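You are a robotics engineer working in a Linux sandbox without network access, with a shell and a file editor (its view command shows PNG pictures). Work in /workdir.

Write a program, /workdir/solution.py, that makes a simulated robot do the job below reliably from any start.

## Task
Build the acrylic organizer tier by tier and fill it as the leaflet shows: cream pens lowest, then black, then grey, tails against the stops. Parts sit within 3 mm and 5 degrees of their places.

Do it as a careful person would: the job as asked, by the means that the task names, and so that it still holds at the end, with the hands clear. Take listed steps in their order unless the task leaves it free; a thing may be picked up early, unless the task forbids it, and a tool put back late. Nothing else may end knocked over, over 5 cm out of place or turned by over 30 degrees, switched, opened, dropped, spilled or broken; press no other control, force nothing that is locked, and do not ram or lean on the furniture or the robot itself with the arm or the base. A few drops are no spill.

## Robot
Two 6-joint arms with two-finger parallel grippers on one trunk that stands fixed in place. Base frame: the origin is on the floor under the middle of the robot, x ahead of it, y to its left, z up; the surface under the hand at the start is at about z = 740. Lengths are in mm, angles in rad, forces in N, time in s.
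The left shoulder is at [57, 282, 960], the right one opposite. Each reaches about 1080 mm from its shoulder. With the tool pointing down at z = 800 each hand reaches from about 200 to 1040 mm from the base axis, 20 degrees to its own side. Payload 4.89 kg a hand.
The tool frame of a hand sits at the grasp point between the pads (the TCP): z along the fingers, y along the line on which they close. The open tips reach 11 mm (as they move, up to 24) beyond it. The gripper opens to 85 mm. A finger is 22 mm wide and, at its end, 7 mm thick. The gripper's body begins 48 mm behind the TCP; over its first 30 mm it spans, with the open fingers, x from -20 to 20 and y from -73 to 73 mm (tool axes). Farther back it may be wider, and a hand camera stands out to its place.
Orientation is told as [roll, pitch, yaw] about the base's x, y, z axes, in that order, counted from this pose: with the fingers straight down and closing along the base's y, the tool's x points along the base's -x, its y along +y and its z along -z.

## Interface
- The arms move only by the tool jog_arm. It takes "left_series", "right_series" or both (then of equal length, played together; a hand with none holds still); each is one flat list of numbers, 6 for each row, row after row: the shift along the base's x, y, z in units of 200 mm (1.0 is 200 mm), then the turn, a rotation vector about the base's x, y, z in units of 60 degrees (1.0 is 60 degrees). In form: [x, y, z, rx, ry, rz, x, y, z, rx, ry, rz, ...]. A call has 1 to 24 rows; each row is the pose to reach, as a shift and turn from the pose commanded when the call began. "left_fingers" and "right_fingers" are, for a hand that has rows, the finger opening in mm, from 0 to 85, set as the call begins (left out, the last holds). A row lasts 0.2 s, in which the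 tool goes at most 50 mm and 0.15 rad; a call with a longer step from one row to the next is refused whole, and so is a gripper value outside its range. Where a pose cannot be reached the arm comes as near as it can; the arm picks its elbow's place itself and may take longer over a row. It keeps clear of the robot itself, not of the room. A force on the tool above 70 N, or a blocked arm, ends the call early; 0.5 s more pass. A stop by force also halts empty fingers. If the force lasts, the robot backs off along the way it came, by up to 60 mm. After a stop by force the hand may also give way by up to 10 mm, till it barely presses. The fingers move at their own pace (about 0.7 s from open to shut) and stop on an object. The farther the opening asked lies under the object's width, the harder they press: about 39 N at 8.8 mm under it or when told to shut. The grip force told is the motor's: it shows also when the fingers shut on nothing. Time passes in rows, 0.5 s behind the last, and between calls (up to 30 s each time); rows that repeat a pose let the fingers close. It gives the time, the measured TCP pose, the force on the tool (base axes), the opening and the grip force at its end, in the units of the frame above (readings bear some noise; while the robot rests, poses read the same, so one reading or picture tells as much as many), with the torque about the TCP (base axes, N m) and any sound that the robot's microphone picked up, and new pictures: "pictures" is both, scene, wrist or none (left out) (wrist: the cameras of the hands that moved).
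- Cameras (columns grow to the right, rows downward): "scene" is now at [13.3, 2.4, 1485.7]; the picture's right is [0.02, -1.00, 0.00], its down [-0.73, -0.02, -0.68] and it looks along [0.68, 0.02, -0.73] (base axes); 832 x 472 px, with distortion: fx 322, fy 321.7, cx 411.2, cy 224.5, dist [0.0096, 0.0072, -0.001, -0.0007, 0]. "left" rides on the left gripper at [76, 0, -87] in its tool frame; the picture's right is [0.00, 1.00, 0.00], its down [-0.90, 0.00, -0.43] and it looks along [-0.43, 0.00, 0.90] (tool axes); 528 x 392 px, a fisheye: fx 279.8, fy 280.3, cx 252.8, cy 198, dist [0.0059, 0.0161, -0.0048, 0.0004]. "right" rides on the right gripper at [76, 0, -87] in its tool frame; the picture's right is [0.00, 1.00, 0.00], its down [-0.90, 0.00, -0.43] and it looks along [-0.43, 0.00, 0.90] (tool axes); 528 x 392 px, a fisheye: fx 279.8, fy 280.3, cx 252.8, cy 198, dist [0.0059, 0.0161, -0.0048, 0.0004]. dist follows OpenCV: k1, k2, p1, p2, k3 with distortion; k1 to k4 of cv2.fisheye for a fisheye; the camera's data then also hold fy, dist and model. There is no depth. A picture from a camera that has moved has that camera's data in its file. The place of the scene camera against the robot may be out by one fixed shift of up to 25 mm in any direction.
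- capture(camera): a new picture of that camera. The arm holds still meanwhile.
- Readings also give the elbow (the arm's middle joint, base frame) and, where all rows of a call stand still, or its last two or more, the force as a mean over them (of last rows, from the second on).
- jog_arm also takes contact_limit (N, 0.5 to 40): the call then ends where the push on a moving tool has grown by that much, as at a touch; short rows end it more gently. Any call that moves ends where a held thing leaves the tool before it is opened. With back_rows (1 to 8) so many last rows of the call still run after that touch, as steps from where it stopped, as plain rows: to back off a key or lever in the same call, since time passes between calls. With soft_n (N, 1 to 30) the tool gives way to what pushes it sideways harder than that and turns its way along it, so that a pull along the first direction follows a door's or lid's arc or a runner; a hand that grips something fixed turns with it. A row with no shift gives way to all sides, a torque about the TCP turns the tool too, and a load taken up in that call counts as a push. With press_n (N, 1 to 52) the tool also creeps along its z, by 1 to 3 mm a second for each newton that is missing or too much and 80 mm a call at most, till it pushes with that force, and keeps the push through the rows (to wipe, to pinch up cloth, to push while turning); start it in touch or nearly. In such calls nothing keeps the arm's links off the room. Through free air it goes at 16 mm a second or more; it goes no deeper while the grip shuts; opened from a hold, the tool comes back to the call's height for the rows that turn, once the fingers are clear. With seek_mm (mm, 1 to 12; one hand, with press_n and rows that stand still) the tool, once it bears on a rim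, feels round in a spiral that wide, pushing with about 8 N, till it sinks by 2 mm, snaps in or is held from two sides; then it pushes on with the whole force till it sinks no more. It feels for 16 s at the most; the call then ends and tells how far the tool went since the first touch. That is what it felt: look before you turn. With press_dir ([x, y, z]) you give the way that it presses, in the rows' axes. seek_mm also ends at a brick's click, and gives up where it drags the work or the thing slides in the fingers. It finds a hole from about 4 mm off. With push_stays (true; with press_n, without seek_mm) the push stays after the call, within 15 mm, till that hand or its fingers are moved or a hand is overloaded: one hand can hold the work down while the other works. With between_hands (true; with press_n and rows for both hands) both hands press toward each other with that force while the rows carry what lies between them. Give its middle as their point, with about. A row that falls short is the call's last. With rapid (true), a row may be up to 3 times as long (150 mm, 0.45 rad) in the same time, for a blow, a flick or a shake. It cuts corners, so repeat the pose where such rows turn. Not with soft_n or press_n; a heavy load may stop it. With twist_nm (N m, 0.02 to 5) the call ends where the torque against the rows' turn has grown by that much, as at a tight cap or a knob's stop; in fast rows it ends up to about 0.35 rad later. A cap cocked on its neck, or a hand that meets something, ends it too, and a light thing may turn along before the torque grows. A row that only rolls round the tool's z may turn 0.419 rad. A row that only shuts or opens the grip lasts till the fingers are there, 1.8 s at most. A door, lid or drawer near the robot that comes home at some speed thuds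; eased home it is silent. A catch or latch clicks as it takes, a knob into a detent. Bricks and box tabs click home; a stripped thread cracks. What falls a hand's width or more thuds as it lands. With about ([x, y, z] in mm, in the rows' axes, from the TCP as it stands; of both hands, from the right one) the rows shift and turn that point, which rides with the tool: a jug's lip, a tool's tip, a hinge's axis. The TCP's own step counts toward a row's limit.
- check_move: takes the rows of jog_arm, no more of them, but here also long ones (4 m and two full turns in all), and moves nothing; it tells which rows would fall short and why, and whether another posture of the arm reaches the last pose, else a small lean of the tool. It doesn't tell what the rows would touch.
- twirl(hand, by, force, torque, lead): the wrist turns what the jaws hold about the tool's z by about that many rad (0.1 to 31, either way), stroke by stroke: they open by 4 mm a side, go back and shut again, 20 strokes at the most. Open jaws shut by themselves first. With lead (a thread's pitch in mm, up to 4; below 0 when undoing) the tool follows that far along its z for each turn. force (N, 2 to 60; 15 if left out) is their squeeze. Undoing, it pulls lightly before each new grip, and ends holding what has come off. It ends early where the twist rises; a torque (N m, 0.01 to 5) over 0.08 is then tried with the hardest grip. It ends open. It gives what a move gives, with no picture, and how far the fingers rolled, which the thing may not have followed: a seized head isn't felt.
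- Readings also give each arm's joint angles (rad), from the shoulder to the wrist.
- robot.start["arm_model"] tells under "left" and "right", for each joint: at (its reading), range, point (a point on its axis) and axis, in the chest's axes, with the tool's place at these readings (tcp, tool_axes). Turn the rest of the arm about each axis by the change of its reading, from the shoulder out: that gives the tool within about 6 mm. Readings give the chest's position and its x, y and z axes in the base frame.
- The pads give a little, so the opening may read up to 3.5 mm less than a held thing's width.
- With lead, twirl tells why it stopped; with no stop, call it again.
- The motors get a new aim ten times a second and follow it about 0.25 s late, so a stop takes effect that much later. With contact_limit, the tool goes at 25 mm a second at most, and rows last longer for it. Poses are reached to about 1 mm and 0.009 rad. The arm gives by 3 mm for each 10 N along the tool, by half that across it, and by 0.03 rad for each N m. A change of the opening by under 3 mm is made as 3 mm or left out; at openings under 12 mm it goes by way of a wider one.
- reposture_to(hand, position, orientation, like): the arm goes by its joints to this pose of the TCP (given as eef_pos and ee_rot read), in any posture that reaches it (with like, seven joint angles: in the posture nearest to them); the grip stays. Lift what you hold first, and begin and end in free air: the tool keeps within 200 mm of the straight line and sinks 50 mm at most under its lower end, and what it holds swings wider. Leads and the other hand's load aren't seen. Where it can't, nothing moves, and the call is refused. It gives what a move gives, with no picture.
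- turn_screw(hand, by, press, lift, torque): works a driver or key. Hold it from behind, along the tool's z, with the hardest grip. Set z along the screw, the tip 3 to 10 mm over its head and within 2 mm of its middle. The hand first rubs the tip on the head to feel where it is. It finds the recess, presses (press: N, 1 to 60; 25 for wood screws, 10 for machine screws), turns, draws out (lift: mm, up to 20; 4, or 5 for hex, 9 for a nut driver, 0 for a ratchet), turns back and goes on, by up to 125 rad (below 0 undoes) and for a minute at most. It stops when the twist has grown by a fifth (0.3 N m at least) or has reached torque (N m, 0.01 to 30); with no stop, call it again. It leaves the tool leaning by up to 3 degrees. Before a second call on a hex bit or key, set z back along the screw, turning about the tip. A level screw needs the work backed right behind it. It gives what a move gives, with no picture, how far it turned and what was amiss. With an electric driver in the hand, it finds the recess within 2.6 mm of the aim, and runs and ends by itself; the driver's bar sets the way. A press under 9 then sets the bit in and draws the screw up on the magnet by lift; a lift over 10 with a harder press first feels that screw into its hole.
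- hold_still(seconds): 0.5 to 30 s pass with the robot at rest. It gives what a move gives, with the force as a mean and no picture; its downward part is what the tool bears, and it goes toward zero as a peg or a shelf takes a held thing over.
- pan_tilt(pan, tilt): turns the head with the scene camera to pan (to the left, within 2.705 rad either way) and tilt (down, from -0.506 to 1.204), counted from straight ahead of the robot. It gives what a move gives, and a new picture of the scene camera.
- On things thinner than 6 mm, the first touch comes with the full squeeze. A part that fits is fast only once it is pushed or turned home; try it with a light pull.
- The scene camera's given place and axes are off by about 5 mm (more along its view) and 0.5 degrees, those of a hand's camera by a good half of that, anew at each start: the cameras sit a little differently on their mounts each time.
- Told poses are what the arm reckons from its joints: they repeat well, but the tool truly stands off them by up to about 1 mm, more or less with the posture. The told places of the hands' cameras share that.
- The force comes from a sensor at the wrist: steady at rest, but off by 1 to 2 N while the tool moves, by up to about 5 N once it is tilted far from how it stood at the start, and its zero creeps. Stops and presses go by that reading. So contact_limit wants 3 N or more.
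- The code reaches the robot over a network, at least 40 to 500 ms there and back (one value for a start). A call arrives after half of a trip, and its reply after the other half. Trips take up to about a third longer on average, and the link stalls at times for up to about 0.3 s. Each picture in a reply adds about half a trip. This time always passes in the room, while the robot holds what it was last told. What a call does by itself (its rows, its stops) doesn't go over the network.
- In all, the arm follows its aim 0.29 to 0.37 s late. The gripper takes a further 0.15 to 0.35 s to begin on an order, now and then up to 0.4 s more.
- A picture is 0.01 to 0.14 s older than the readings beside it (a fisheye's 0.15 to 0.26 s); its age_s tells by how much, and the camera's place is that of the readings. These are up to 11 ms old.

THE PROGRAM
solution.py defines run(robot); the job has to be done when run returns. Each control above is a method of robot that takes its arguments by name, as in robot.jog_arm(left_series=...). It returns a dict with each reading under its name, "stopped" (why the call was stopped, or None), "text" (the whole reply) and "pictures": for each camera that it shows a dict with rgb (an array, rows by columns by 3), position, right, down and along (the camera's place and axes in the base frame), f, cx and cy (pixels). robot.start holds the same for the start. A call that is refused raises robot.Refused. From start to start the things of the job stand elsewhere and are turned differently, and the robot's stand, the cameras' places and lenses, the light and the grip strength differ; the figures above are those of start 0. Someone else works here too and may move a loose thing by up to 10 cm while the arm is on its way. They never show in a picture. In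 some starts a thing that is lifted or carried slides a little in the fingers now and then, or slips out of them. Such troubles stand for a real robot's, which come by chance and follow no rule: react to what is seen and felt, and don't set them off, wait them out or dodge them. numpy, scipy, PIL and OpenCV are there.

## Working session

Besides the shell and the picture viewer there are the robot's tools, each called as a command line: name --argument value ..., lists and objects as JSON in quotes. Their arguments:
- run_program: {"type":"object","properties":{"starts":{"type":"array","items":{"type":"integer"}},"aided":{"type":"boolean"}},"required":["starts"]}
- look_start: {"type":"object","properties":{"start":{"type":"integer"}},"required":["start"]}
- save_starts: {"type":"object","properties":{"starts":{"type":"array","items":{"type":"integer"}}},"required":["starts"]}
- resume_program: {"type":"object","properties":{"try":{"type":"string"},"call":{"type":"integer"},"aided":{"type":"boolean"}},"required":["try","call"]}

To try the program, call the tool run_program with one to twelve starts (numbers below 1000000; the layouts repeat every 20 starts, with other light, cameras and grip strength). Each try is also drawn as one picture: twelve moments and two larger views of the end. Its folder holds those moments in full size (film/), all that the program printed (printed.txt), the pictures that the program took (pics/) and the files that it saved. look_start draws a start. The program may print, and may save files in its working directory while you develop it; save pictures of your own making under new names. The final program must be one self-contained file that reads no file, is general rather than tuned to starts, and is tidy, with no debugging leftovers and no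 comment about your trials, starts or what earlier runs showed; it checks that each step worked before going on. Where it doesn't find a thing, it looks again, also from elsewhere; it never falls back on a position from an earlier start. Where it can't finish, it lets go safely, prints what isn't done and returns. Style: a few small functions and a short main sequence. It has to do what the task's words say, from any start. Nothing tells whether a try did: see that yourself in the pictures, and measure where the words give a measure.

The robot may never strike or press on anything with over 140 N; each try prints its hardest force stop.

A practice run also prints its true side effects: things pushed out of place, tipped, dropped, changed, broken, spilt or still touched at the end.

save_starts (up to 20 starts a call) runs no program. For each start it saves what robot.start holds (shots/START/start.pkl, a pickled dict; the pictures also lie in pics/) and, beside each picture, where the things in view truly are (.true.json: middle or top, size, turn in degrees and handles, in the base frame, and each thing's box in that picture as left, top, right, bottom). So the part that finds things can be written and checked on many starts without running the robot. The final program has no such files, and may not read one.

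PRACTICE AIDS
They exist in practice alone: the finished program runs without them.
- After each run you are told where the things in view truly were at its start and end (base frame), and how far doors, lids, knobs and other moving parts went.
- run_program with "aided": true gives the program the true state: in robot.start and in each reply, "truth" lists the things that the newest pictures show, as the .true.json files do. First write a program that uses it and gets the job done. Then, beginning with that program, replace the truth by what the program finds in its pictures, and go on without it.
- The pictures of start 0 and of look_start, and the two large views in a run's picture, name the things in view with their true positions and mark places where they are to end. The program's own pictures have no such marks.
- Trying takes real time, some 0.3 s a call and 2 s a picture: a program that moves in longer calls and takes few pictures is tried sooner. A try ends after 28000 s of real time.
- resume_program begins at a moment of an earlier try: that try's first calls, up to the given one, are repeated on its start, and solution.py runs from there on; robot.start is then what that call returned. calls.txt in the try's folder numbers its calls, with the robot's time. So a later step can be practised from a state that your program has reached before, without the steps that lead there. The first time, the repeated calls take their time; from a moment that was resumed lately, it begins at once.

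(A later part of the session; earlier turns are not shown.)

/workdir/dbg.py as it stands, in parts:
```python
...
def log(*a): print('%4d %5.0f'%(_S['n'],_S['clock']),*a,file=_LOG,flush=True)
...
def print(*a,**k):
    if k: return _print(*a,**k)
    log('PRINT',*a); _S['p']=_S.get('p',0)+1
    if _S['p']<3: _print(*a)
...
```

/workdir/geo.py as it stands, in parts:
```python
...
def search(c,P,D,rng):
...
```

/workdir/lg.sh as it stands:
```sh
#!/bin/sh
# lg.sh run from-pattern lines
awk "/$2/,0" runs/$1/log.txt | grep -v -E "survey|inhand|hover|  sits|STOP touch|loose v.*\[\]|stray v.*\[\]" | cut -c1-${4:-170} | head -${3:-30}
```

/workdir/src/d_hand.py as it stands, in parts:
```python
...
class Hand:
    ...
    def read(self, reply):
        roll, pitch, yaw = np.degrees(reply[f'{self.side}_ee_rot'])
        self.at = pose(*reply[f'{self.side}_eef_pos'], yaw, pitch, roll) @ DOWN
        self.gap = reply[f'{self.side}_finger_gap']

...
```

run_program --starts '[3010,3001,3003,3006]' --aided true

```text
start 3010: the program ran to its end; ended at 640 s after 322 calls; force stops 0; side effects: none; picture: runs/017_start3010/film.png
truly, at the start (base frame, mm): organizer base middle [479.0, 64.0, 760.0], turned 7.0 degrees; sign pen middle [470.0, -282.0, 756.0], turned 92.0 degrees; sign pen middle [623.0, -193.0, 756.0], turned -88.0 degrees; sign pen middle [627.0, -333.0, 756.0], turned 92.0 degrees; sign pen middle [468.0, -226.0, 756.0], turned 92.0 degrees; acrylic riser middle [464.0, 281.0, 769.0], turned -97.0 degrees; acrylic riser middle [599.0, 264.0, 769.0], turned -97.0 degrees; acrylic pen rest middle [477.0, 389.0, 757.0], turned -97.0 degrees; technical pen middle [467.0, -198.0, 756.0], turned 92.0 degrees; technical pen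 middle [624.0, -249.0, 756.0], turned 92.0 degrees; technical pen middle [471.0, -310.0, 756.0], turned -88.0 degrees; technical pen middle [626.0, -305.0, 756.0], turned 92.0 degrees; acrylic riser middle [459.0, 246.0, 769.0], turned -97.0 degrees; acrylic riser middle [594.0, 229.0, 769.0], turned -97.0 degrees; acrylic pen rest middle [612.0, 371.0, 757.0], turned -97.0 degrees; calligraphy pen middle [469.0, -254.0, 756.0], turned 92.0 degrees
truly, at the end (base frame, mm): organizer base middle [479.0, 64.0, 760.0], turned 7.0 degrees; sign pen middle [470.0, -282.0, 756.0], turned 92.0 degrees; sign pen middle [623.0, -193.0, 756.0], turned -88.0 degrees; sign pen middle [627.0, -333.0, 756.0], turned 92.0 degrees; sign pen middle [468.0, -226.0, 756.0], turned 92.0 degrees; acrylic riser middle [549.0, 73.0, 825.0], turned -173.0 degrees; acrylic riser middle [410.0, 56.0, 825.0], turned -173.0 degrees; acrylic pen rest middle [480.0, 65.0, 851.0], turned 7.0 degrees; technical pen middle [467.0, -198.0, 756.0], turned 92.0 degrees; technical pen middle [624.0, -249.0, 756.0], turned 92.0 degrees; technical pen middle [471.0, -310.0, 756.0], turned -88.0 degrees; technical pen middle [626.0, -305.0, 756.0], turned 92.0 degrees; acrylic riser middle [410.0, 56.0, 783.0], turned -173.0 degrees; acrylic riser middle [549.0, 73.0, 783.0], turned 7.0 degrees; acrylic pen rest middle [480.0, 64.0, 809.0], turned 7.0 degrees; calligraphy pen middle [469.0, -254.0, 756.0], turned 92.0 degrees

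start 3001: the program ran to its end; ended at 3107 s after 532 calls; force stops 1, the hardest at 94 N; side effects: none; picture: runs/017_start3001/film.png
truly, at the start (base frame, mm): organizer base middle [506.0, 180.0, 760.0], turned 23.0 degrees; sign pen middle [450.0, -131.0, 756.0], turned 87.0 degrees; sign pen middle [610.0, -56.0, 756.0], turned -93.0 degrees; sign pen middle [602.0, -196.0, 756.0], turned 87.0 degrees; sign pen middle [453.0, -75.0, 756.0], turned 87.0 degrees; acrylic riser middle [482.0, 411.0, 769.0], turned -89.0 degrees; acrylic riser middle [618.0, 412.0, 769.0], turned -89.0 degrees; acrylic pen rest middle [481.0, 519.0, 757.0], turned -89.0 degrees; technical pen middle [455.0, -47.0, 756.0], turned 87.0 degrees; technical pen middle [607.0, -112.0, 756.0], turned 87.0 degrees; technical pen middle [448.0, -159.0, 756.0], turned -93.0 degrees; technical pen middle [604.0, -168.0, 756.0], turned 87.0 degrees; acrylic riser middle [483.0, 375.0, 769.0], turned -89.0 degrees; acrylic riser middle [619.0, 376.0, 769.0], turned -89.0 degrees; acrylic pen rest middle [617.0, 520.0, 757.0], turned -89.0 degrees; calligraphy pen middle [451.0, -103.0, 756.0], turned 87.0 degrees
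truly, at the end (base frame, mm): organizer base middle [624.0, 369.0, 760.0], turned 16.0 degrees; sign pen middle [746.0, 407.0, 758.0], turned 11.0 degrees; sign pen middle [610.0, -57.0, 756.0], turned -93.0 degrees; sign pen middle [690.0, 388.0, 826.0], turned 16.0 degrees; sign pen middle [690.0, 390.0, 814.0], turned 17.0 degrees; acrylic riser middle [556.0, 350.0, 825.0], turned -163.0 degrees; acrylic riser middle [721.0, 407.0, 755.0], turned 12.0 degrees; acrylic pen rest middle [471.0, 609.0, 757.0], turned -74.0 degrees; technical pen middle [455.0, -46.0, 756.0], turned 87.0 degrees; technical pen middle [607.0, -112.0, 756.0], turned 87.0 degrees; technical pen middle [448.0, -160.0, 756.0], turned -93.0 degrees; technical pen middle [604.0, -168.0, 756.0], turned 87.0 degrees; acrylic riser middle [556.0, 350.0, 783.0], turned -164.0 degrees; acrylic riser middle [691.0, 389.0, 783.0], turned -164.0 degrees; acrylic pen rest middle [623.0, 370.0, 809.0], turned 16.0 degrees; calligraphy pen middle [451.0, -105.0, 756.0], turned 87.0 degrees
Stopped: no loose acrylic riser was found.
Not done: acrylic riser at [70.  0. 60.] on the base.

start 3003: the program ran to its end; ended at 2605 s after 573 calls; force stops 0; side effects: none; picture: runs/017_start3003/film.png
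truly, at the start (base frame, mm): organizer base middle [476.0, 123.0, 760.0], turned -76.0 degrees; sign pen middle [452.0, -168.0, 756.0], turned 86.0 degrees; sign pen middle [614.0, -96.0, 756.0], turned -94.0 degrees; sign pen middle [604.0, -235.0, 756.0], turned 86.0 degrees; sign pen middle [456.0, -113.0, 756.0], turned 86.0 degrees; acrylic riser middle [455.0, 377.0, 769.0], turned -95.0 degrees; acrylic riser middle [591.0, 365.0, 769.0], turned -95.0 degrees; acrylic pen rest middle [465.0, 484.0, 757.0], turned -95.0 degrees; technical pen middle [458.0, -85.0, 756.0], turned 86.0 degrees; technical pen middle [610.0, -152.0, 756.0], turned 86.0 degrees; technical pen middle [450.0, -196.0, 756.0], turned -94.0 degrees; technical pen middle [606.0, -207.0, 756.0], turned 86.0 degrees; acrylic riser middle [452.0, 341.0, 769.0], turned -95.0 degrees; acrylic riser middle [588.0, 329.0, 769.0], turned -95.0 degrees; acrylic pen rest middle [601.0, 472.0, 757.0], turned -95.0 degrees; calligraphy pen middle [454.0, -141.0, 756.0], turned 86.0 degrees
truly, at the end (base frame, mm): organizer base middle [476.0, 123.0, 760.0], turned -76.0 degrees; sign pen middle [452.0, -168.0, 756.0], turned 86.0 degrees; sign pen middle [614.0, -96.0, 756.0], turned -94.0 degrees; sign pen middle [604.0, -235.0, 756.0], turned 86.0 degrees; sign pen middle [456.0, -113.0, 756.0], turned 86.0 degrees; acrylic riser middle [459.0, 191.0, 825.0], turned 105.0 degrees; acrylic riser middle [541.0, 206.0, 765.0], turned -178.0 degrees; acrylic pen rest middle [465.0, 484.0, 757.0], turned -95.0 degrees; technical pen middle [458.0, -85.0, 756.0], turned 86.0 degrees; technical pen middle [610.0, -152.0, 756.0], turned 86.0 degrees; technical pen middle [450.0, -196.0, 756.0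], turned -94.0 degrees; technical pen middle [606.0, -207.0, 756.0], turned 86.0 degrees; acrylic riser middle [459.0, 191.0, 783.0], turned 104.0 degrees; acrylic riser middle [494.0, 55.0, 783.0], turned 104.0 degrees; acrylic pen rest middle [477.0, 123.0, 809.0], turned -76.0 degrees; calligraphy pen middle [454.0, -141.0, 756.0], turned 86.0 degrees
Stopped: no loose acrylic riser was found.
Not done: acrylic riser at [70.  0. 60.] on the base.

start 3006: the program ran to its end; ended at 850 s after 325 calls; force stops 0; side effects: none; picture: runs/017_start3006/film.png
truly, at the start (base frame, mm): organizer base middle [568.0, 161.0, 760.0], turned -90.0 degrees; sign pen middle [498.0, -148.0, 756.0], turned 90.0 degrees; sign pen middle [654.0, -63.0, 756.0], turned -90.0 degrees; sign pen middle [655.0, -203.0, 756.0], turned 90.0 degrees; sign pen middle [498.0, -92.0, 756.0], turned 90.0 degrees; acrylic riser middle [527.0, 367.0, 769.0], turned -90.0 degrees; acrylic riser middle [663.0, 367.0, 769.0], turned -90.0 degrees; acrylic pen rest middle [527.0, 475.0, 757.0], turned -90.0 degrees; technical pen middle [498.0, -64.0, 756.0], turned 90.0 degrees; technical pen middle [654.0, -119.0, 756.0], turned 90.0 degrees; technical pen middle [499.0, -176.0, 756.0], turned -90.0 degrees; technical pen middle [655.0, -175.0, 756.0], turned 90.0 degrees; acrylic riser middle [527.0, 331.0, 769.0], turned -90.0 degrees; acrylic riser middle [663.0, 331.0, 769.0], turned -90.0 degrees; acrylic pen rest middle [663.0, 475.0, 757.0], turned -90.0 degrees; calligraphy pen middle [498.0, -120.0, 756.0], turned 90.0 degrees
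truly, at the end (base frame, mm): organizer base middle [568.0, 161.0, 760.0], turned -90.0 degrees; sign pen middle [498.0, -148.0, 756.0], turned 90.0 degrees; sign pen middle [654.0, -63.0, 756.0], turned -90.0 degrees; sign pen middle [655.0, -203.0, 756.0], turned 90.0 degrees; sign pen middle [498.0, -92.0, 756.0], turned 90.0 degrees; acrylic riser middle [567.0, 230.0, 825.0], turned -89.0 degrees; acrylic riser middle [570.0, 90.0, 825.0], turned -90.0 degrees; acrylic pen rest middle [568.0, 160.0, 809.0], turned -90.0 degrees; technical pen middle [498.0, -64.0, 756.0], turned 90.0 degrees; technical pen middle [654.0, -119.0, 756.0], turned 90.0 degrees; technical pen middle [499.0, -176.0, 756.0], turned -90.0 degrees; technical pen middle [655.0, -175.0, 756.0], turned 90.0 degrees; acrylic riser middle [568.0, 231.0, 783.0], turned -90.0 degrees; acrylic riser middle [569.0, 91.0, 783.0], turned 90.0 degrees; acrylic pen rest middle [568.0, 160.0, 851.0], turned -89.0 degrees; calligraphy pen middle [498.0, -120.0, 756.0], turned 90.0 degrees
```

```bash
cd /workdir && ./lg.sh 017_start3001 'FORCED' 90 200
```

```text
 120   306   !!!FORCED DROP riser 0.7 491.0 225.3 877.3 -179.9 0.2 132.3 11.8
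 120   306   !!!SEAT FAILED 74.5 47.0 48.1 -0.3 0.2 18.8 11.8 stops 0
 122   310    STOP !!!stopped in row 4 (left hand): the force on the tool passed its limit at 94 N (the readings are from after the stop); the commanded pose is n [622.4, 411.4, 847.4] 12.6 [-4.5, -4.
 124   314   set_down 617.4 412.2 744.0 0.1 0.1 90.5
 126   318       TRUTH organizer base [624.0, 369.0, 760.0] 16.0 0
 126   318       TRUTH acrylic riser [501.0, 505.0, 769.0] -74.0 0
 126   318       TRUTH acrylic riser [639.0, 426.0, 828.0] -74.0 59
 126   318       TRUTH acrylic pen rest [471.0, 609.0, 757.0] -74.0 0
 126   318       TRUTH acrylic riser [556.0, 350.0, 783.0] -164.0 0
 126   318       TRUTH acrylic riser [691.0, 389.0, 783.0] -164.0 0
 126   318       TRUTH acrylic pen rest [623.0, 370.0, 809.0] 16.0 0
 132   335 BASE 622.1 370.1 740.0 0.0 0.0 16.2
 136   355 STEP 3 acrylic riser real 345
 138   358   loose v 43 l [(499, 505, 743, 0.77)]
 143   374   tri v [44, 45] 499.8 505.0 744.6 0.3 0.2 106.4 [0.78, 0.91]
 148   382   pick l 11.8 0.1 0.0 28.7 -179.5 -0.2 90.0
 152   388       TRUTH acrylic riser [555.0, 349.0, 853.0] -164.0 0
 154   394   seat 1.0 -0.0 0.6 0.2 -0.1 0.4 11.8 stops 1
 159   401       TRUTH acrylic riser [556.0, 350.0, 825.0] -163.0 0
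 161   403 STEP 4 acrylic riser real 380
 167   419   loose v 52 l [(568, -27, 744, 0.29)]
 173   439   tri v [53, 54] 623.1 -57.7 743.2 -0.0 0.1 87.2 [0.33, 0.26]
 173   439   !!!REJECT 568.8 -27.8 744.0 0.0 -0.0 86.8
 179   454   loose v 56 l [(431, 585, 743, 0.37), (584, -96, 743, 0.3), (581, -149, 744, 0.35)]
 181   462   !!!REJECT 431.3 585.2 744.0 -0.0 0.0 15.6
 187   487   tri v [58, 59] 453.7 -132.1 740.1 0.3 1.0 87.8 [0.46, 0.39]
 192   495   pick l 11.8 0.4 -0.0 29.3 -179.8 -1.0 -90.0
 197   508       TRUTH sign pen [689.0, 395.0, 844.0] 17.0 90
 200   514       TRUTH sign pen [689.0, 395.0, 822.0] 16.0 90
 200   514       TRUTH acrylic riser [714.0, 414.0, 806.0] 18.0 90
 200   514   slide 4.25 z 835.6
 204   519   slide 7.25 z 835.6
 204   519   seat 1.8 -0.8 6.3 0.0 0.0 -0.1 11.5 stops 2
 209   527       TRUTH sign pen [746.0, 407.0, 758.0] 11.0 90
 209   527       TRUTH acrylic riser [721.0, 407.0, 755.0] 12.0 69
 211   529   !!!SITS NOT 4 riser -0.9 -1.1 3.4 0.2 -1.0 -0.1 [0.0, 0.0]
 215   533   !!!SITS NOT 4 riser -0.8 -0.8 1.9 -1.0 -1.0 -0.2 [0.0, 0.0]
 215   533 STEP 4 acrylic riser real 490
 217   538   stray v 68 l [('riser', 550, 358, 820, 12, 0.75)]
 219   572   !!!REJECT 549.7 358.3 820.2 10.6 4.7 17.5
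 225   642   loose v 72 l [(523, 612, 743, 0.32)]
 227   677   !!!REJECT 523.2 612.5 744.0 -0.0 0.0 18.1
 237   819   stray v 78 l [('riser', 549, 333, 813, 5, 0.67)]
 237   819   loose v 78 l [(523, -75, 743, 0.3)]
 239   853   !!!REJECT 549.1 332.5 812.9 3.3 -3.6 -165.4
 241   857   !!!REJECT 523.7 -75.3 744.0 -0.0 0.0 87.4
 244   870   loose v 81 l [(589, -52, 743, 0.31), (433, -70, 743, 0.31)]
 250   916   tri v [82, 83] 498.0 -78.7 743.1 0.7 -0.3 87.7 [0.49, 0.32]
 250   916   !!!REJECT 589.8 -52.8 744.0 -0.0 -0.0 85.6
 253   919   !!!REJECT 433.2 -70.6 744.0 0.0 0.0 85.5
 266  1068   loose v 89 r [(587, -102, 744, 0.33)]
 274  1113   !!!REJECT 587.0 -102.7 744.0 0.0 0.0 85.2
 282  1164   stray v 94 l [('riser', 549, 358, 821, 12, 0.72)]
 290  1205   tri v [97, 98] 543.5 357.2 816.7 11.5 18.2 19.2 [0.35, 0.16]
 290  1205   !!!REJECT 549.1 358.4 820.7 10.8 5.4 17.6
 292  1209   loose v 99 l [(522, 624, 744, 0.35)]
 294  1244   !!!REJECT 522.3 624.6 744.0 -0.0 0.0 18.1
 298  1286   loose v 102 l [(524, 609, 743, 0.33)]
 300  1321   !!!REJECT 524.0 609.1 744.0 -0.0 0.0 17.3
 302  1330   loose v 104 l [(430, 584, 743, 0.35), (584, -96, 743, 0.3)]
 304  1365   !!!REJECT 431.0 585.0 744.0 -0.0 0.0 15.3
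 307  1380   !!!REJECT 584.4 -97.0 744.0 -0.0 0.0 83.3
 310  1392   loose v 107 l [(578, -56, 744, 0.3)]
 316  1439   tri v [108, 109] 499.3 -78.9 746.0 -0.0 0.3 87.2 [0.41, 0.33]
 316  1439   !!!REJECT 578.5 -56.9 744.0 -0.0 -0.0 86.6
 324  1514   stray v 112 l [('riser', 550, 334, 813, 5, 0.65)]
 326  1549   !!!REJECT 549.5 333.5 812.6 -3.0 3.7 14.8
 328  1553   loose v 114 l [(541, -50, 743, 0.41), (609, -53, 743, 0.47)]
 334  1599   tri v [115, 116] 452.7 -76.1 739.8 0.3 0.1 87.9 [0.46, 0.44]
 339  1608   pick l 11.8 0.1 0.0 31.8 -179.5 -0.1 -90.0
 344  1621       TRUTH sign pen [689.0, 391.0, 845.0] 16.0 90
 346  1627   seat 0.0 -0.8 -3.0 0.3 -0.1 -0.2 11.5 stops 2
 351  1634       TRUTH sign pen [689.0, 391.0, 814.0] 16.0 90
 353  1636   !!!SITS NOT 4 riser -0.9 -0.4 3.4 1.1 -0.9 -0.1 [0.0, 0.0]
 357  1641   !!!SITS NOT 4 riser -0.8 -1.0 2.8 0.2 -1.1 -0.2 [0.05, 0.0]
 357  1641 STEP 4 acrylic riser real 1808
 359  1645   stray v 123 l [('riser', 549, 359, 821, 12, 0.76)]
 361  1680   !!!REJECT 549.5 358.7 820.6 10.9 4.7 17.5
 363  1684   stray v 125 l [('riser', 585, 412, 800, 0, 0.33)]
 365  1717   !!!REJECT 584.7 412.1 800.2 0.0 -0.0 112.0
 369  1758   loose v 128 l [(629, -173, 744, 0.3)]
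 375  1804   tri v [129, 130] 599.9 -197.1 740.3 -0.5 0.1 87.6 [0.41, 0.42]
 380  1812   pick l 11.5 -0.1 0.0 29.0 179.8 -0.1 -90.0
 388  1830       TRUTH sign pen [690.0, 388.0, 826.0] 16.0 90
 388  1830   slide 14.25 z 839.0
 388  1830   seat 0.2 -1.4 9.8 0.0 0.2 -0.2 11.5 stops 1
 395  1839   !!!SITS NOT 4 riser -0.6 -1.4 1.2 -0.3 -1.8 -0.2 [0.0, 0.0]
 399  1843   !!!SITS NOT 4 riser -0.7 -1.3 1.1 -0.5 -1.8 -0.1 [0.0, 0.0]
 399  1843 STEP 4 acrylic riser real 2027
 403  1880   stray v 139 l [('riser', 585, 412, 800, 0, 0.33)]
```

View /workdir/runs/017_start3001/film.png

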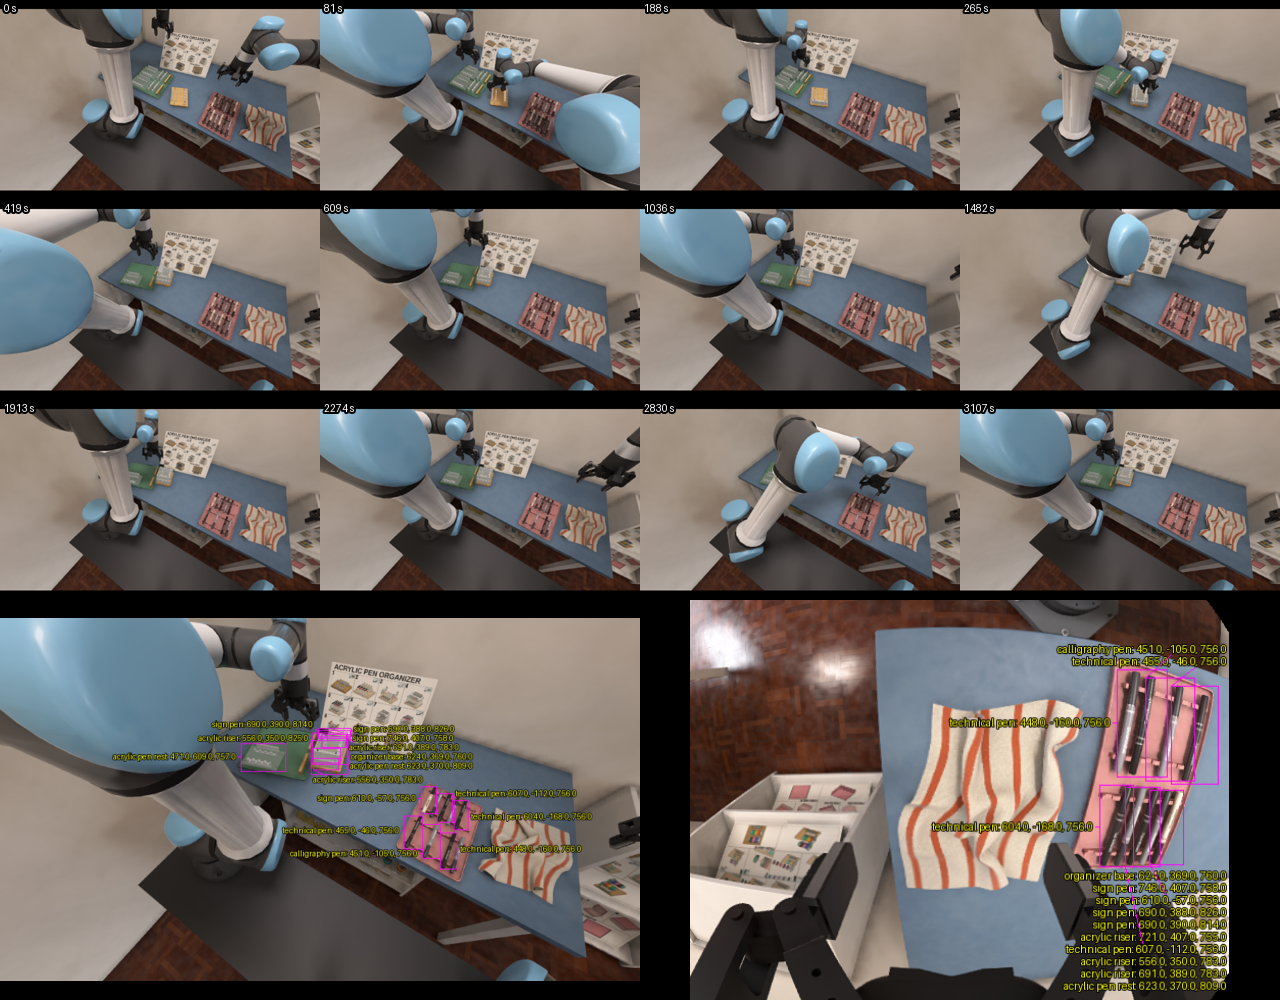

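```bash
cd /workdir && ./lg.sh 017_start3003 'FORCED' 60 200; echo; ./lg.sh 017_start3010 'FORCED' 16 200; echo; ./lg.sh 017_start3006 'FORCED' 26 200
```

```text
 148   362   !!!FORCED DROP riser 0.52 540.6 205.3 904.5 179.9 0.1 92.2 0.0
 148   362   !!!SEAT FAILED -133.6 82.6 75.4 0.1 0.3 77.7 0.0 stops 0
 150   364       TRUTH acrylic riser [541.0, 206.0, 765.0] -178.0 0
 152   366 STEP 4 acrylic riser real 329
 154   370   loose v 46 l [(440, -114, 744, 0.33)]
 162   416   !!!REJECT 440.5 -114.9 744.0 0.0 -0.0 84.8
 167   433   loose v 50 l [(590, -104, 744, 0.3)]
 179   493   tri v [53, 54] 498.4 -167.0 743.4 0.2 -0.1 84.4 [0.46, 0.09]
 179   493   !!!REJECT 590.2 -104.6 744.0 -0.0 -0.0 85.9
 183   501   loose v 55 l [(436, -120, 744, 0.35), (434, -147, 743, 0.34)]
 191   547   !!!REJECT 436.6 -120.5 744.0 0.0 -0.0 85.7
 193   554   !!!REJECT 434.9 -147.1 744.0 -0.0 0.0 85.0
 198   571   loose v 60 l [(541, 205, 743, 0.55)]
 204   610   !!!REJECT 541.9 205.3 744.0 -0.0 -0.0 2.3
 206   619   stray v 64 l [('riser', 530, 228, 800, 0, 0.46), ('riser', 463, 214, 800, 0, 0.41)]
 206   619   loose v 64 l [(540, 206, 743, 0.66)]
 208   653   !!!REJECT 530.2 228.2 800.1 0.0 -0.0 2.3
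 214   677   tri v [66, 67] 474.4 -75.9 799.6 0.1 1.1 85.7 [0.34, 0.13]
 214   677   !!!REJECT 463.3 213.6 800.1 -0.0 0.0 104.5
 218   688   !!!REJECT 540.7 206.9 744.0 0.0 -0.0 2.6
 220   697   stray v 69 l [('riser', 529, 164, 800, 0, 0.37)]
 222   731   !!!REJECT 528.7 164.3 800.1 0.0 0.0 1.4
 226   774   stray v 72 l [('riser', 472, 44, 817, 17, 0.68), ('riser', 475, 47, 800, 0, 0.48)]
 233   816   !!!REJECT 472.3 44.0 817.3 16.9 -2.3 -76.2
 239   834   tri v [76, 77] 545.5 151.3 798.8 0.7 -0.8 2.4 [0.44, 0.41]
 244   843   !!!PICK FAILED r 18.9 None
 244   843 STEP 4 acrylic riser real 910
 248   852   loose v 78 l [(574, -76, 743, 0.28)]
 259   907   tri v [81, 82] 501.9 -114.0 745.5 0.5 0.0 84.7 [0.5, 0.19]
 259   907   !!!REJECT 574.3 -76.4 744.0 0.0 0.0 86.0
 264   919   stray v 83 l [('fallen riser', 613, -198, 771, 43, 0.68)]
 264   919   loose v 83 l [(590, -104, 744, 0.32)]
 271   964   !!!REJECT 612.9 -198.0 771.5 -11.8 41.4 -116.1
 276   975   tri v [87, 88] 504.6 -117.8 745.2 -0.2 -0.5 84.6 [0.44, 0.14]
 276   975   !!!REJECT 590.3 -104.6 744.0 -0.0 -0.0 86.0
 281   987   loose v 89 l [(438, -94, 744, 0.28), (436, -120, 743, 0.37), (434, -147, 743, 0.39)]
 289  1033   !!!REJECT 438.3 -94.3 744.0 0.0 -0.0 86.0
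 291  1039   !!!REJECT 436.6 -120.8 744.0 -0.0 0.0 85.3
 293  1046   !!!REJECT 434.6 -147.3 744.0 -0.0 0.0 85.5
 298  1062   loose v 95 l [(541, 205, 743, 0.64), (491, -123, 743, 0.35)]
 304  1102   !!!REJECT 541.6 205.5 744.0 -0.0 -0.0 2.4
 316  1136   tri v [101, 102] 605.5 -93.6 743.3 -0.1 -0.1 86.9 [0.48, 0.31]
 316  1136   !!!REJECT 491.6 -123.4 744.0 0.0 0.0 90.3
 322  1176   stray v 104 r [('riser', 477, 49, 800, 0, 0.35)]
 327  1222   tri v [105, 106] 434.2 -93.7 795.7 0.7 -1.4 84.4 [0.27, 0.21]
 327  1222   !!!REJECT 476.6 49.0 800.1 -0.0 0.0 105.2
 331  1230   loose v 107 r [(541, 206, 743, 0.7)]
 338  1273   !!!REJECT 541.5 206.8 744.0 -0.0 -0.0 2.3
 340  1282   stray v 111 l [('riser', 530, 228, 800, 0, 0.48)]
 340  1282   loose v 111 l [(540, 206, 743, 0.63)]
 342  1316   !!!REJECT 530.1 228.2 800.1 0.0 -0.0 2.2
 344  1323   !!!REJECT 540.7 206.5 744.0 0.0 -0.0 2.7
 348  1366   stray v 115 l [('riser', 551, 228, 800, 0, 0.39)]
 348  1366   loose v 115 l [(542, 206, 743, 0.62)]
 350  1400   !!!REJECT 550.9 228.1 800.1 -0.0 0.0 2.1
 353  1412   !!!REJECT 542.5 206.1 744.0 0.0 -0.0 2.4
 357  1425   stray v 118 r [('riser', 530, 138, 800, 0, 0.38)]
 357  1425   loose v 118 r [(582, -231, 743, 0.35)]
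 367  1477   tri v [121, 122] 600.4 -20.5 800.2 0.2 -1.0 85.1 [0.33, 0.0]
 367  1477   !!!REJECT 530.1 137.8 800.1 -0.0 -0.0 2.1

  69   194   !!!FORCED DROP riser 0.24 581.5 182.7 862.4 180.0 -0.2 150.3 0.0
  69   194   !!!SEAT FAILED 44.9 105.3 75.2 0.1 -0.2 53.3 0.0 stops 0
  71   196       TRUTH acrylic riser [569.0, 146.0, 753.0] 83.0 103
  73   198 STEP 1 acrylic riser real 212
  75   201   stray v 25 l [('fallen riser', 568, 154, 758, 15, 0.78)]
  75   201   loose v 25 l [(599, 264, 743, 0.64), (464, 282, 743, 0.67), (597, -192, 743, 0.31)]
  80   236   tri v [26, 27] 572.0 153.2 747.3 -4.3 12.0 -115.9 [0.8, 0.81]
  85   243   pick l 38.0 52.8 0.0 25.2 179.9 0.0 -90.0
  86   245    STOP !!!stopped in row 2 (left hand): the held thing left the tool; the commanded pose is now the measured one [616.7, 103.5, 864.6] 26.1 [1.0, -1.4, 0.5]
  86   245   !!!HAND OVER FAILED [('616.7 103.5 864.6 168.0 -4.1 155.0', 26.1), ('479.5 -420.9 1000.0 179.9 0.1 179.8', 85.1)] 52.8 0.0 25.2 179.9 0.0 -90.0
  88   247       TRUTH acrylic riser [596.0, 136.0, 753.0] 83.0 97
  90   248 STEP 1 acrylic riser real 276
  92   251   stray v 31 l [('fallen riser', 600, 142, 754, 20, 0.81)]
  92   251   loose v 31 l [(599, 264, 743, 0.72), (464, 282, 743, 0.71), (440, 385, 743, 0.34)]
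  97   286   tri v [32, 33] 601.4 141.5 747.8 -7.0 7.0 -138.4 [0.85, 0.8]
 102   294   pick l 38.0 52.4 0.0 25.6 -179.9 0.0 -90.0

 167   387   !!!FORCED DROP riser 0.6 606.1 200.0 904.0 -180.0 -0.3 71.9 5.9
 167   387   !!!SEAT FAILED -109.6 39.1 75.0 -0.2 -0.1 71.8 5.9 stops 0
 169   389       TRUTH acrylic riser [749.0, 145.0, 746.0] 50.0 90
 171   391 STEP 4 acrylic riser real 348
 177   460   stray v 53 l [('fallen riser', 748, 150, 751, 4, 0.74)]
 177   460   loose v 53 l [(679, -179, 744, 0.29)]
 187   508   tri v [56, 57] 754.2 152.5 739.7 1.8 13.0 -130.1 [0.76, 0.59]
 192   518   !!!PICK FAILED r 44.0 None
 192   518 STEP 4 acrylic riser real 545
 196   528       TRUTH acrylic riser [756.0, 155.0, 746.0] 57.0 90
 200   592   stray v 60 l [('fallen riser', 754, 160, 750, 4, 0.76)]
 210   643   tri v [63, 64] 759.2 161.1 741.8 0.2 0.1 -122.5 [0.76, 0.79]
 215   650   pick r 38.1 52.3 0.0 25.0 -179.9 -0.1 90.0
 224   671       TRUTH acrylic riser [499.0, -149.0, 958.0] 91.0 45
 230   682       TRUTH acrylic riser [558.0, 196.0, 893.0] 90.0 1
 234   686       TRUTH acrylic riser [558.0, 126.0, 892.0] 90.0 1
 234   686   hand_over [('558.7 126.0 896.1 179.8 -0.1 0.3', 11.9), ('479.0 -419.4 1000.0 179.9 0.1 179.9', 45.1)] 0.4 -0.0 28.7 -179.9 -0.0 -90.0
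 239   695       TRUTH acrylic riser [569.0, 90.0, 853.0] -90.0 1
 241   701   seat -0.6 0.4 0.2 -0.2 -0.1 0.0 11.9 stops 1
 246   707       TRUTH acrylic riser [569.0, 90.0, 825.0] -90.0 0
 248   709 STEP 5 acrylic pen rest real 766
 250   713   loose v 72 l [(661, 473, 744, 0.6)]
 255   723   tri v [73, 74] 662.4 474.1 744.4 -0.1 0.2 -90.0 [0.59, 0.73]
 260   730   pick l 11.9 0.5 40.1 29.3 179.9 -0.2 -180.0
 264   736       TRUTH acrylic pen rest [567.0, 160.0, 879.0] -90.0 0
 266   742   seat -1.1 0.4 0.2 0.2 0.2 0.3 11.9 stops 1
```

```bash
cd /workdir && cat > st.py <<'E'
import glob,re,sys,numpy as np,collections
tri=collections.defaultdict(list); loose=collections.defaultdict(list)
for d in sorted(sum([glob.glob('runs/%s_*'%n) for n in sys.argv[1:]],[])):
    try: L=open(d+'/log.txt').read().split('\n')
    except: continue
    name='rail0'; last=None; lo=None
    for l in L:
        m=re.search(r'STEP (\d+) (\w+) (.*) real',l)
        if m: name=m.group(3) if m.group(3)!='pen' else m.group(2)
        if ' tri v' in l: last=eval(l[l.rindex('['):])
        if ' loose v' in l:
            q=eval(l[l.index('['):].replace('np.float64',''))
            lo=q[0][3] if q else None
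        if '  pick' in l and last:
            tri[name].append((min(last),d[5:],l[:4]))
            if lo: loose[name].append((lo,d[5:],l[:4]))
for n,v in tri.items():
    v.sort(); print('tri',n,len(v),[x for x in v[:5]],'med',v[len(v)//2][0])
for n,v in loose.items():
    v.sort(); print('loose',n,len(v),[x[0] for x in v[:8]],'med',v[len(v)//2][0])
E
python3 st.py 012 013 014 015 016
```

```text
tri cream 168 [(0.51, '013_start2011', '  66'), (0.52, '015_start3005', '  39'), (0.53, '013_start2218', '  68'), (0.56, '012_start1007', '  91'), (0.57, '012_start1008', '  91')] med 0.8
tri riser 188 [(0.34, '014_start3010', ' 372'), (0.66, '015_start2303', ' 181'), (0.68, '012_start1004', ' 147'), (0.69, '014_start3000', ' 413'), (0.69, '015_start2303', ' 353')] med 0.77
tri pen rest 97 [(0.58, '013_start2218', ' 477'), (0.58, '014_start3006', ' 469'), (0.59, '013_start2017', ' 422'), (0.59, '013_start2303', ' 527'), (0.59, '015_start3004', ' 525')] med 0.68
tri black 170 [(0.54, '014_start3007', ' 284'), (0.57, '014_start3004', ' 290'), (0.59, '014_start3006', ' 293'), (0.6, '014_start3007', ' 310'), (0.6, '015_start3004', ' 417')] med 0.74
tri grey 158 [(0.48, '013_start2019', ' 561'), (0.55, '013_start2011', ' 436'), (0.59, '014_start3011', ' 572'), (0.62, '013_start2303', ' 583'), (0.64, '014_start3004', ' 642')] med 0.74
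tri rail 81 [(0.68, '015_start2303', ' 547'), (0.7, '015_start3005', ' 527'), (0.71, '013_start2509', ' 586'), (0.72, '012_start1010', ' 535'), (0.72, '012_start1013', ' 548')] med 0.81
tri rail0 21 [(0.62, '015_start526', '  73'), (0.63, '013_start2408', '  40'), (0.65, '014_start3000', '  40'), (0.66, '013_start2017', '  40'), (0.66, '014_start3004', '  49')] med 0.73
loose cream 168 [0.37, 0.4, 0.4, 0.44, 0.45, 0.45, 0.46, 0.47] med 0.68
loose riser 187 [0.38, 0.38, 0.42, 0.43, 0.45, 0.45, 0.46, 0.48] med 0.69
loose pen rest 97 [0.29, 0.36, 0.39, 0.39, 0.4, 0.4, 0.41, 0.41] med 0.55
loose black 170 [0.52, 0.52, 0.52, 0.54, 0.54, 0.54, 0.55, 0.56] med 0.71
loose grey 158 [0.34, 0.39, 0.39, 0.41, 0.42, 0.44, 0.44, 0.44] med 0.66
loose rail 81 [0.44, 0.52, 0.55, 0.59, 0.63, 0.63, 0.64, 0.64] med 0.78
loose rail0 21 [0.49, 0.55, 0.61, 0.62, 0.62, 0.63, 0.66, 0.66] med 0.69
```

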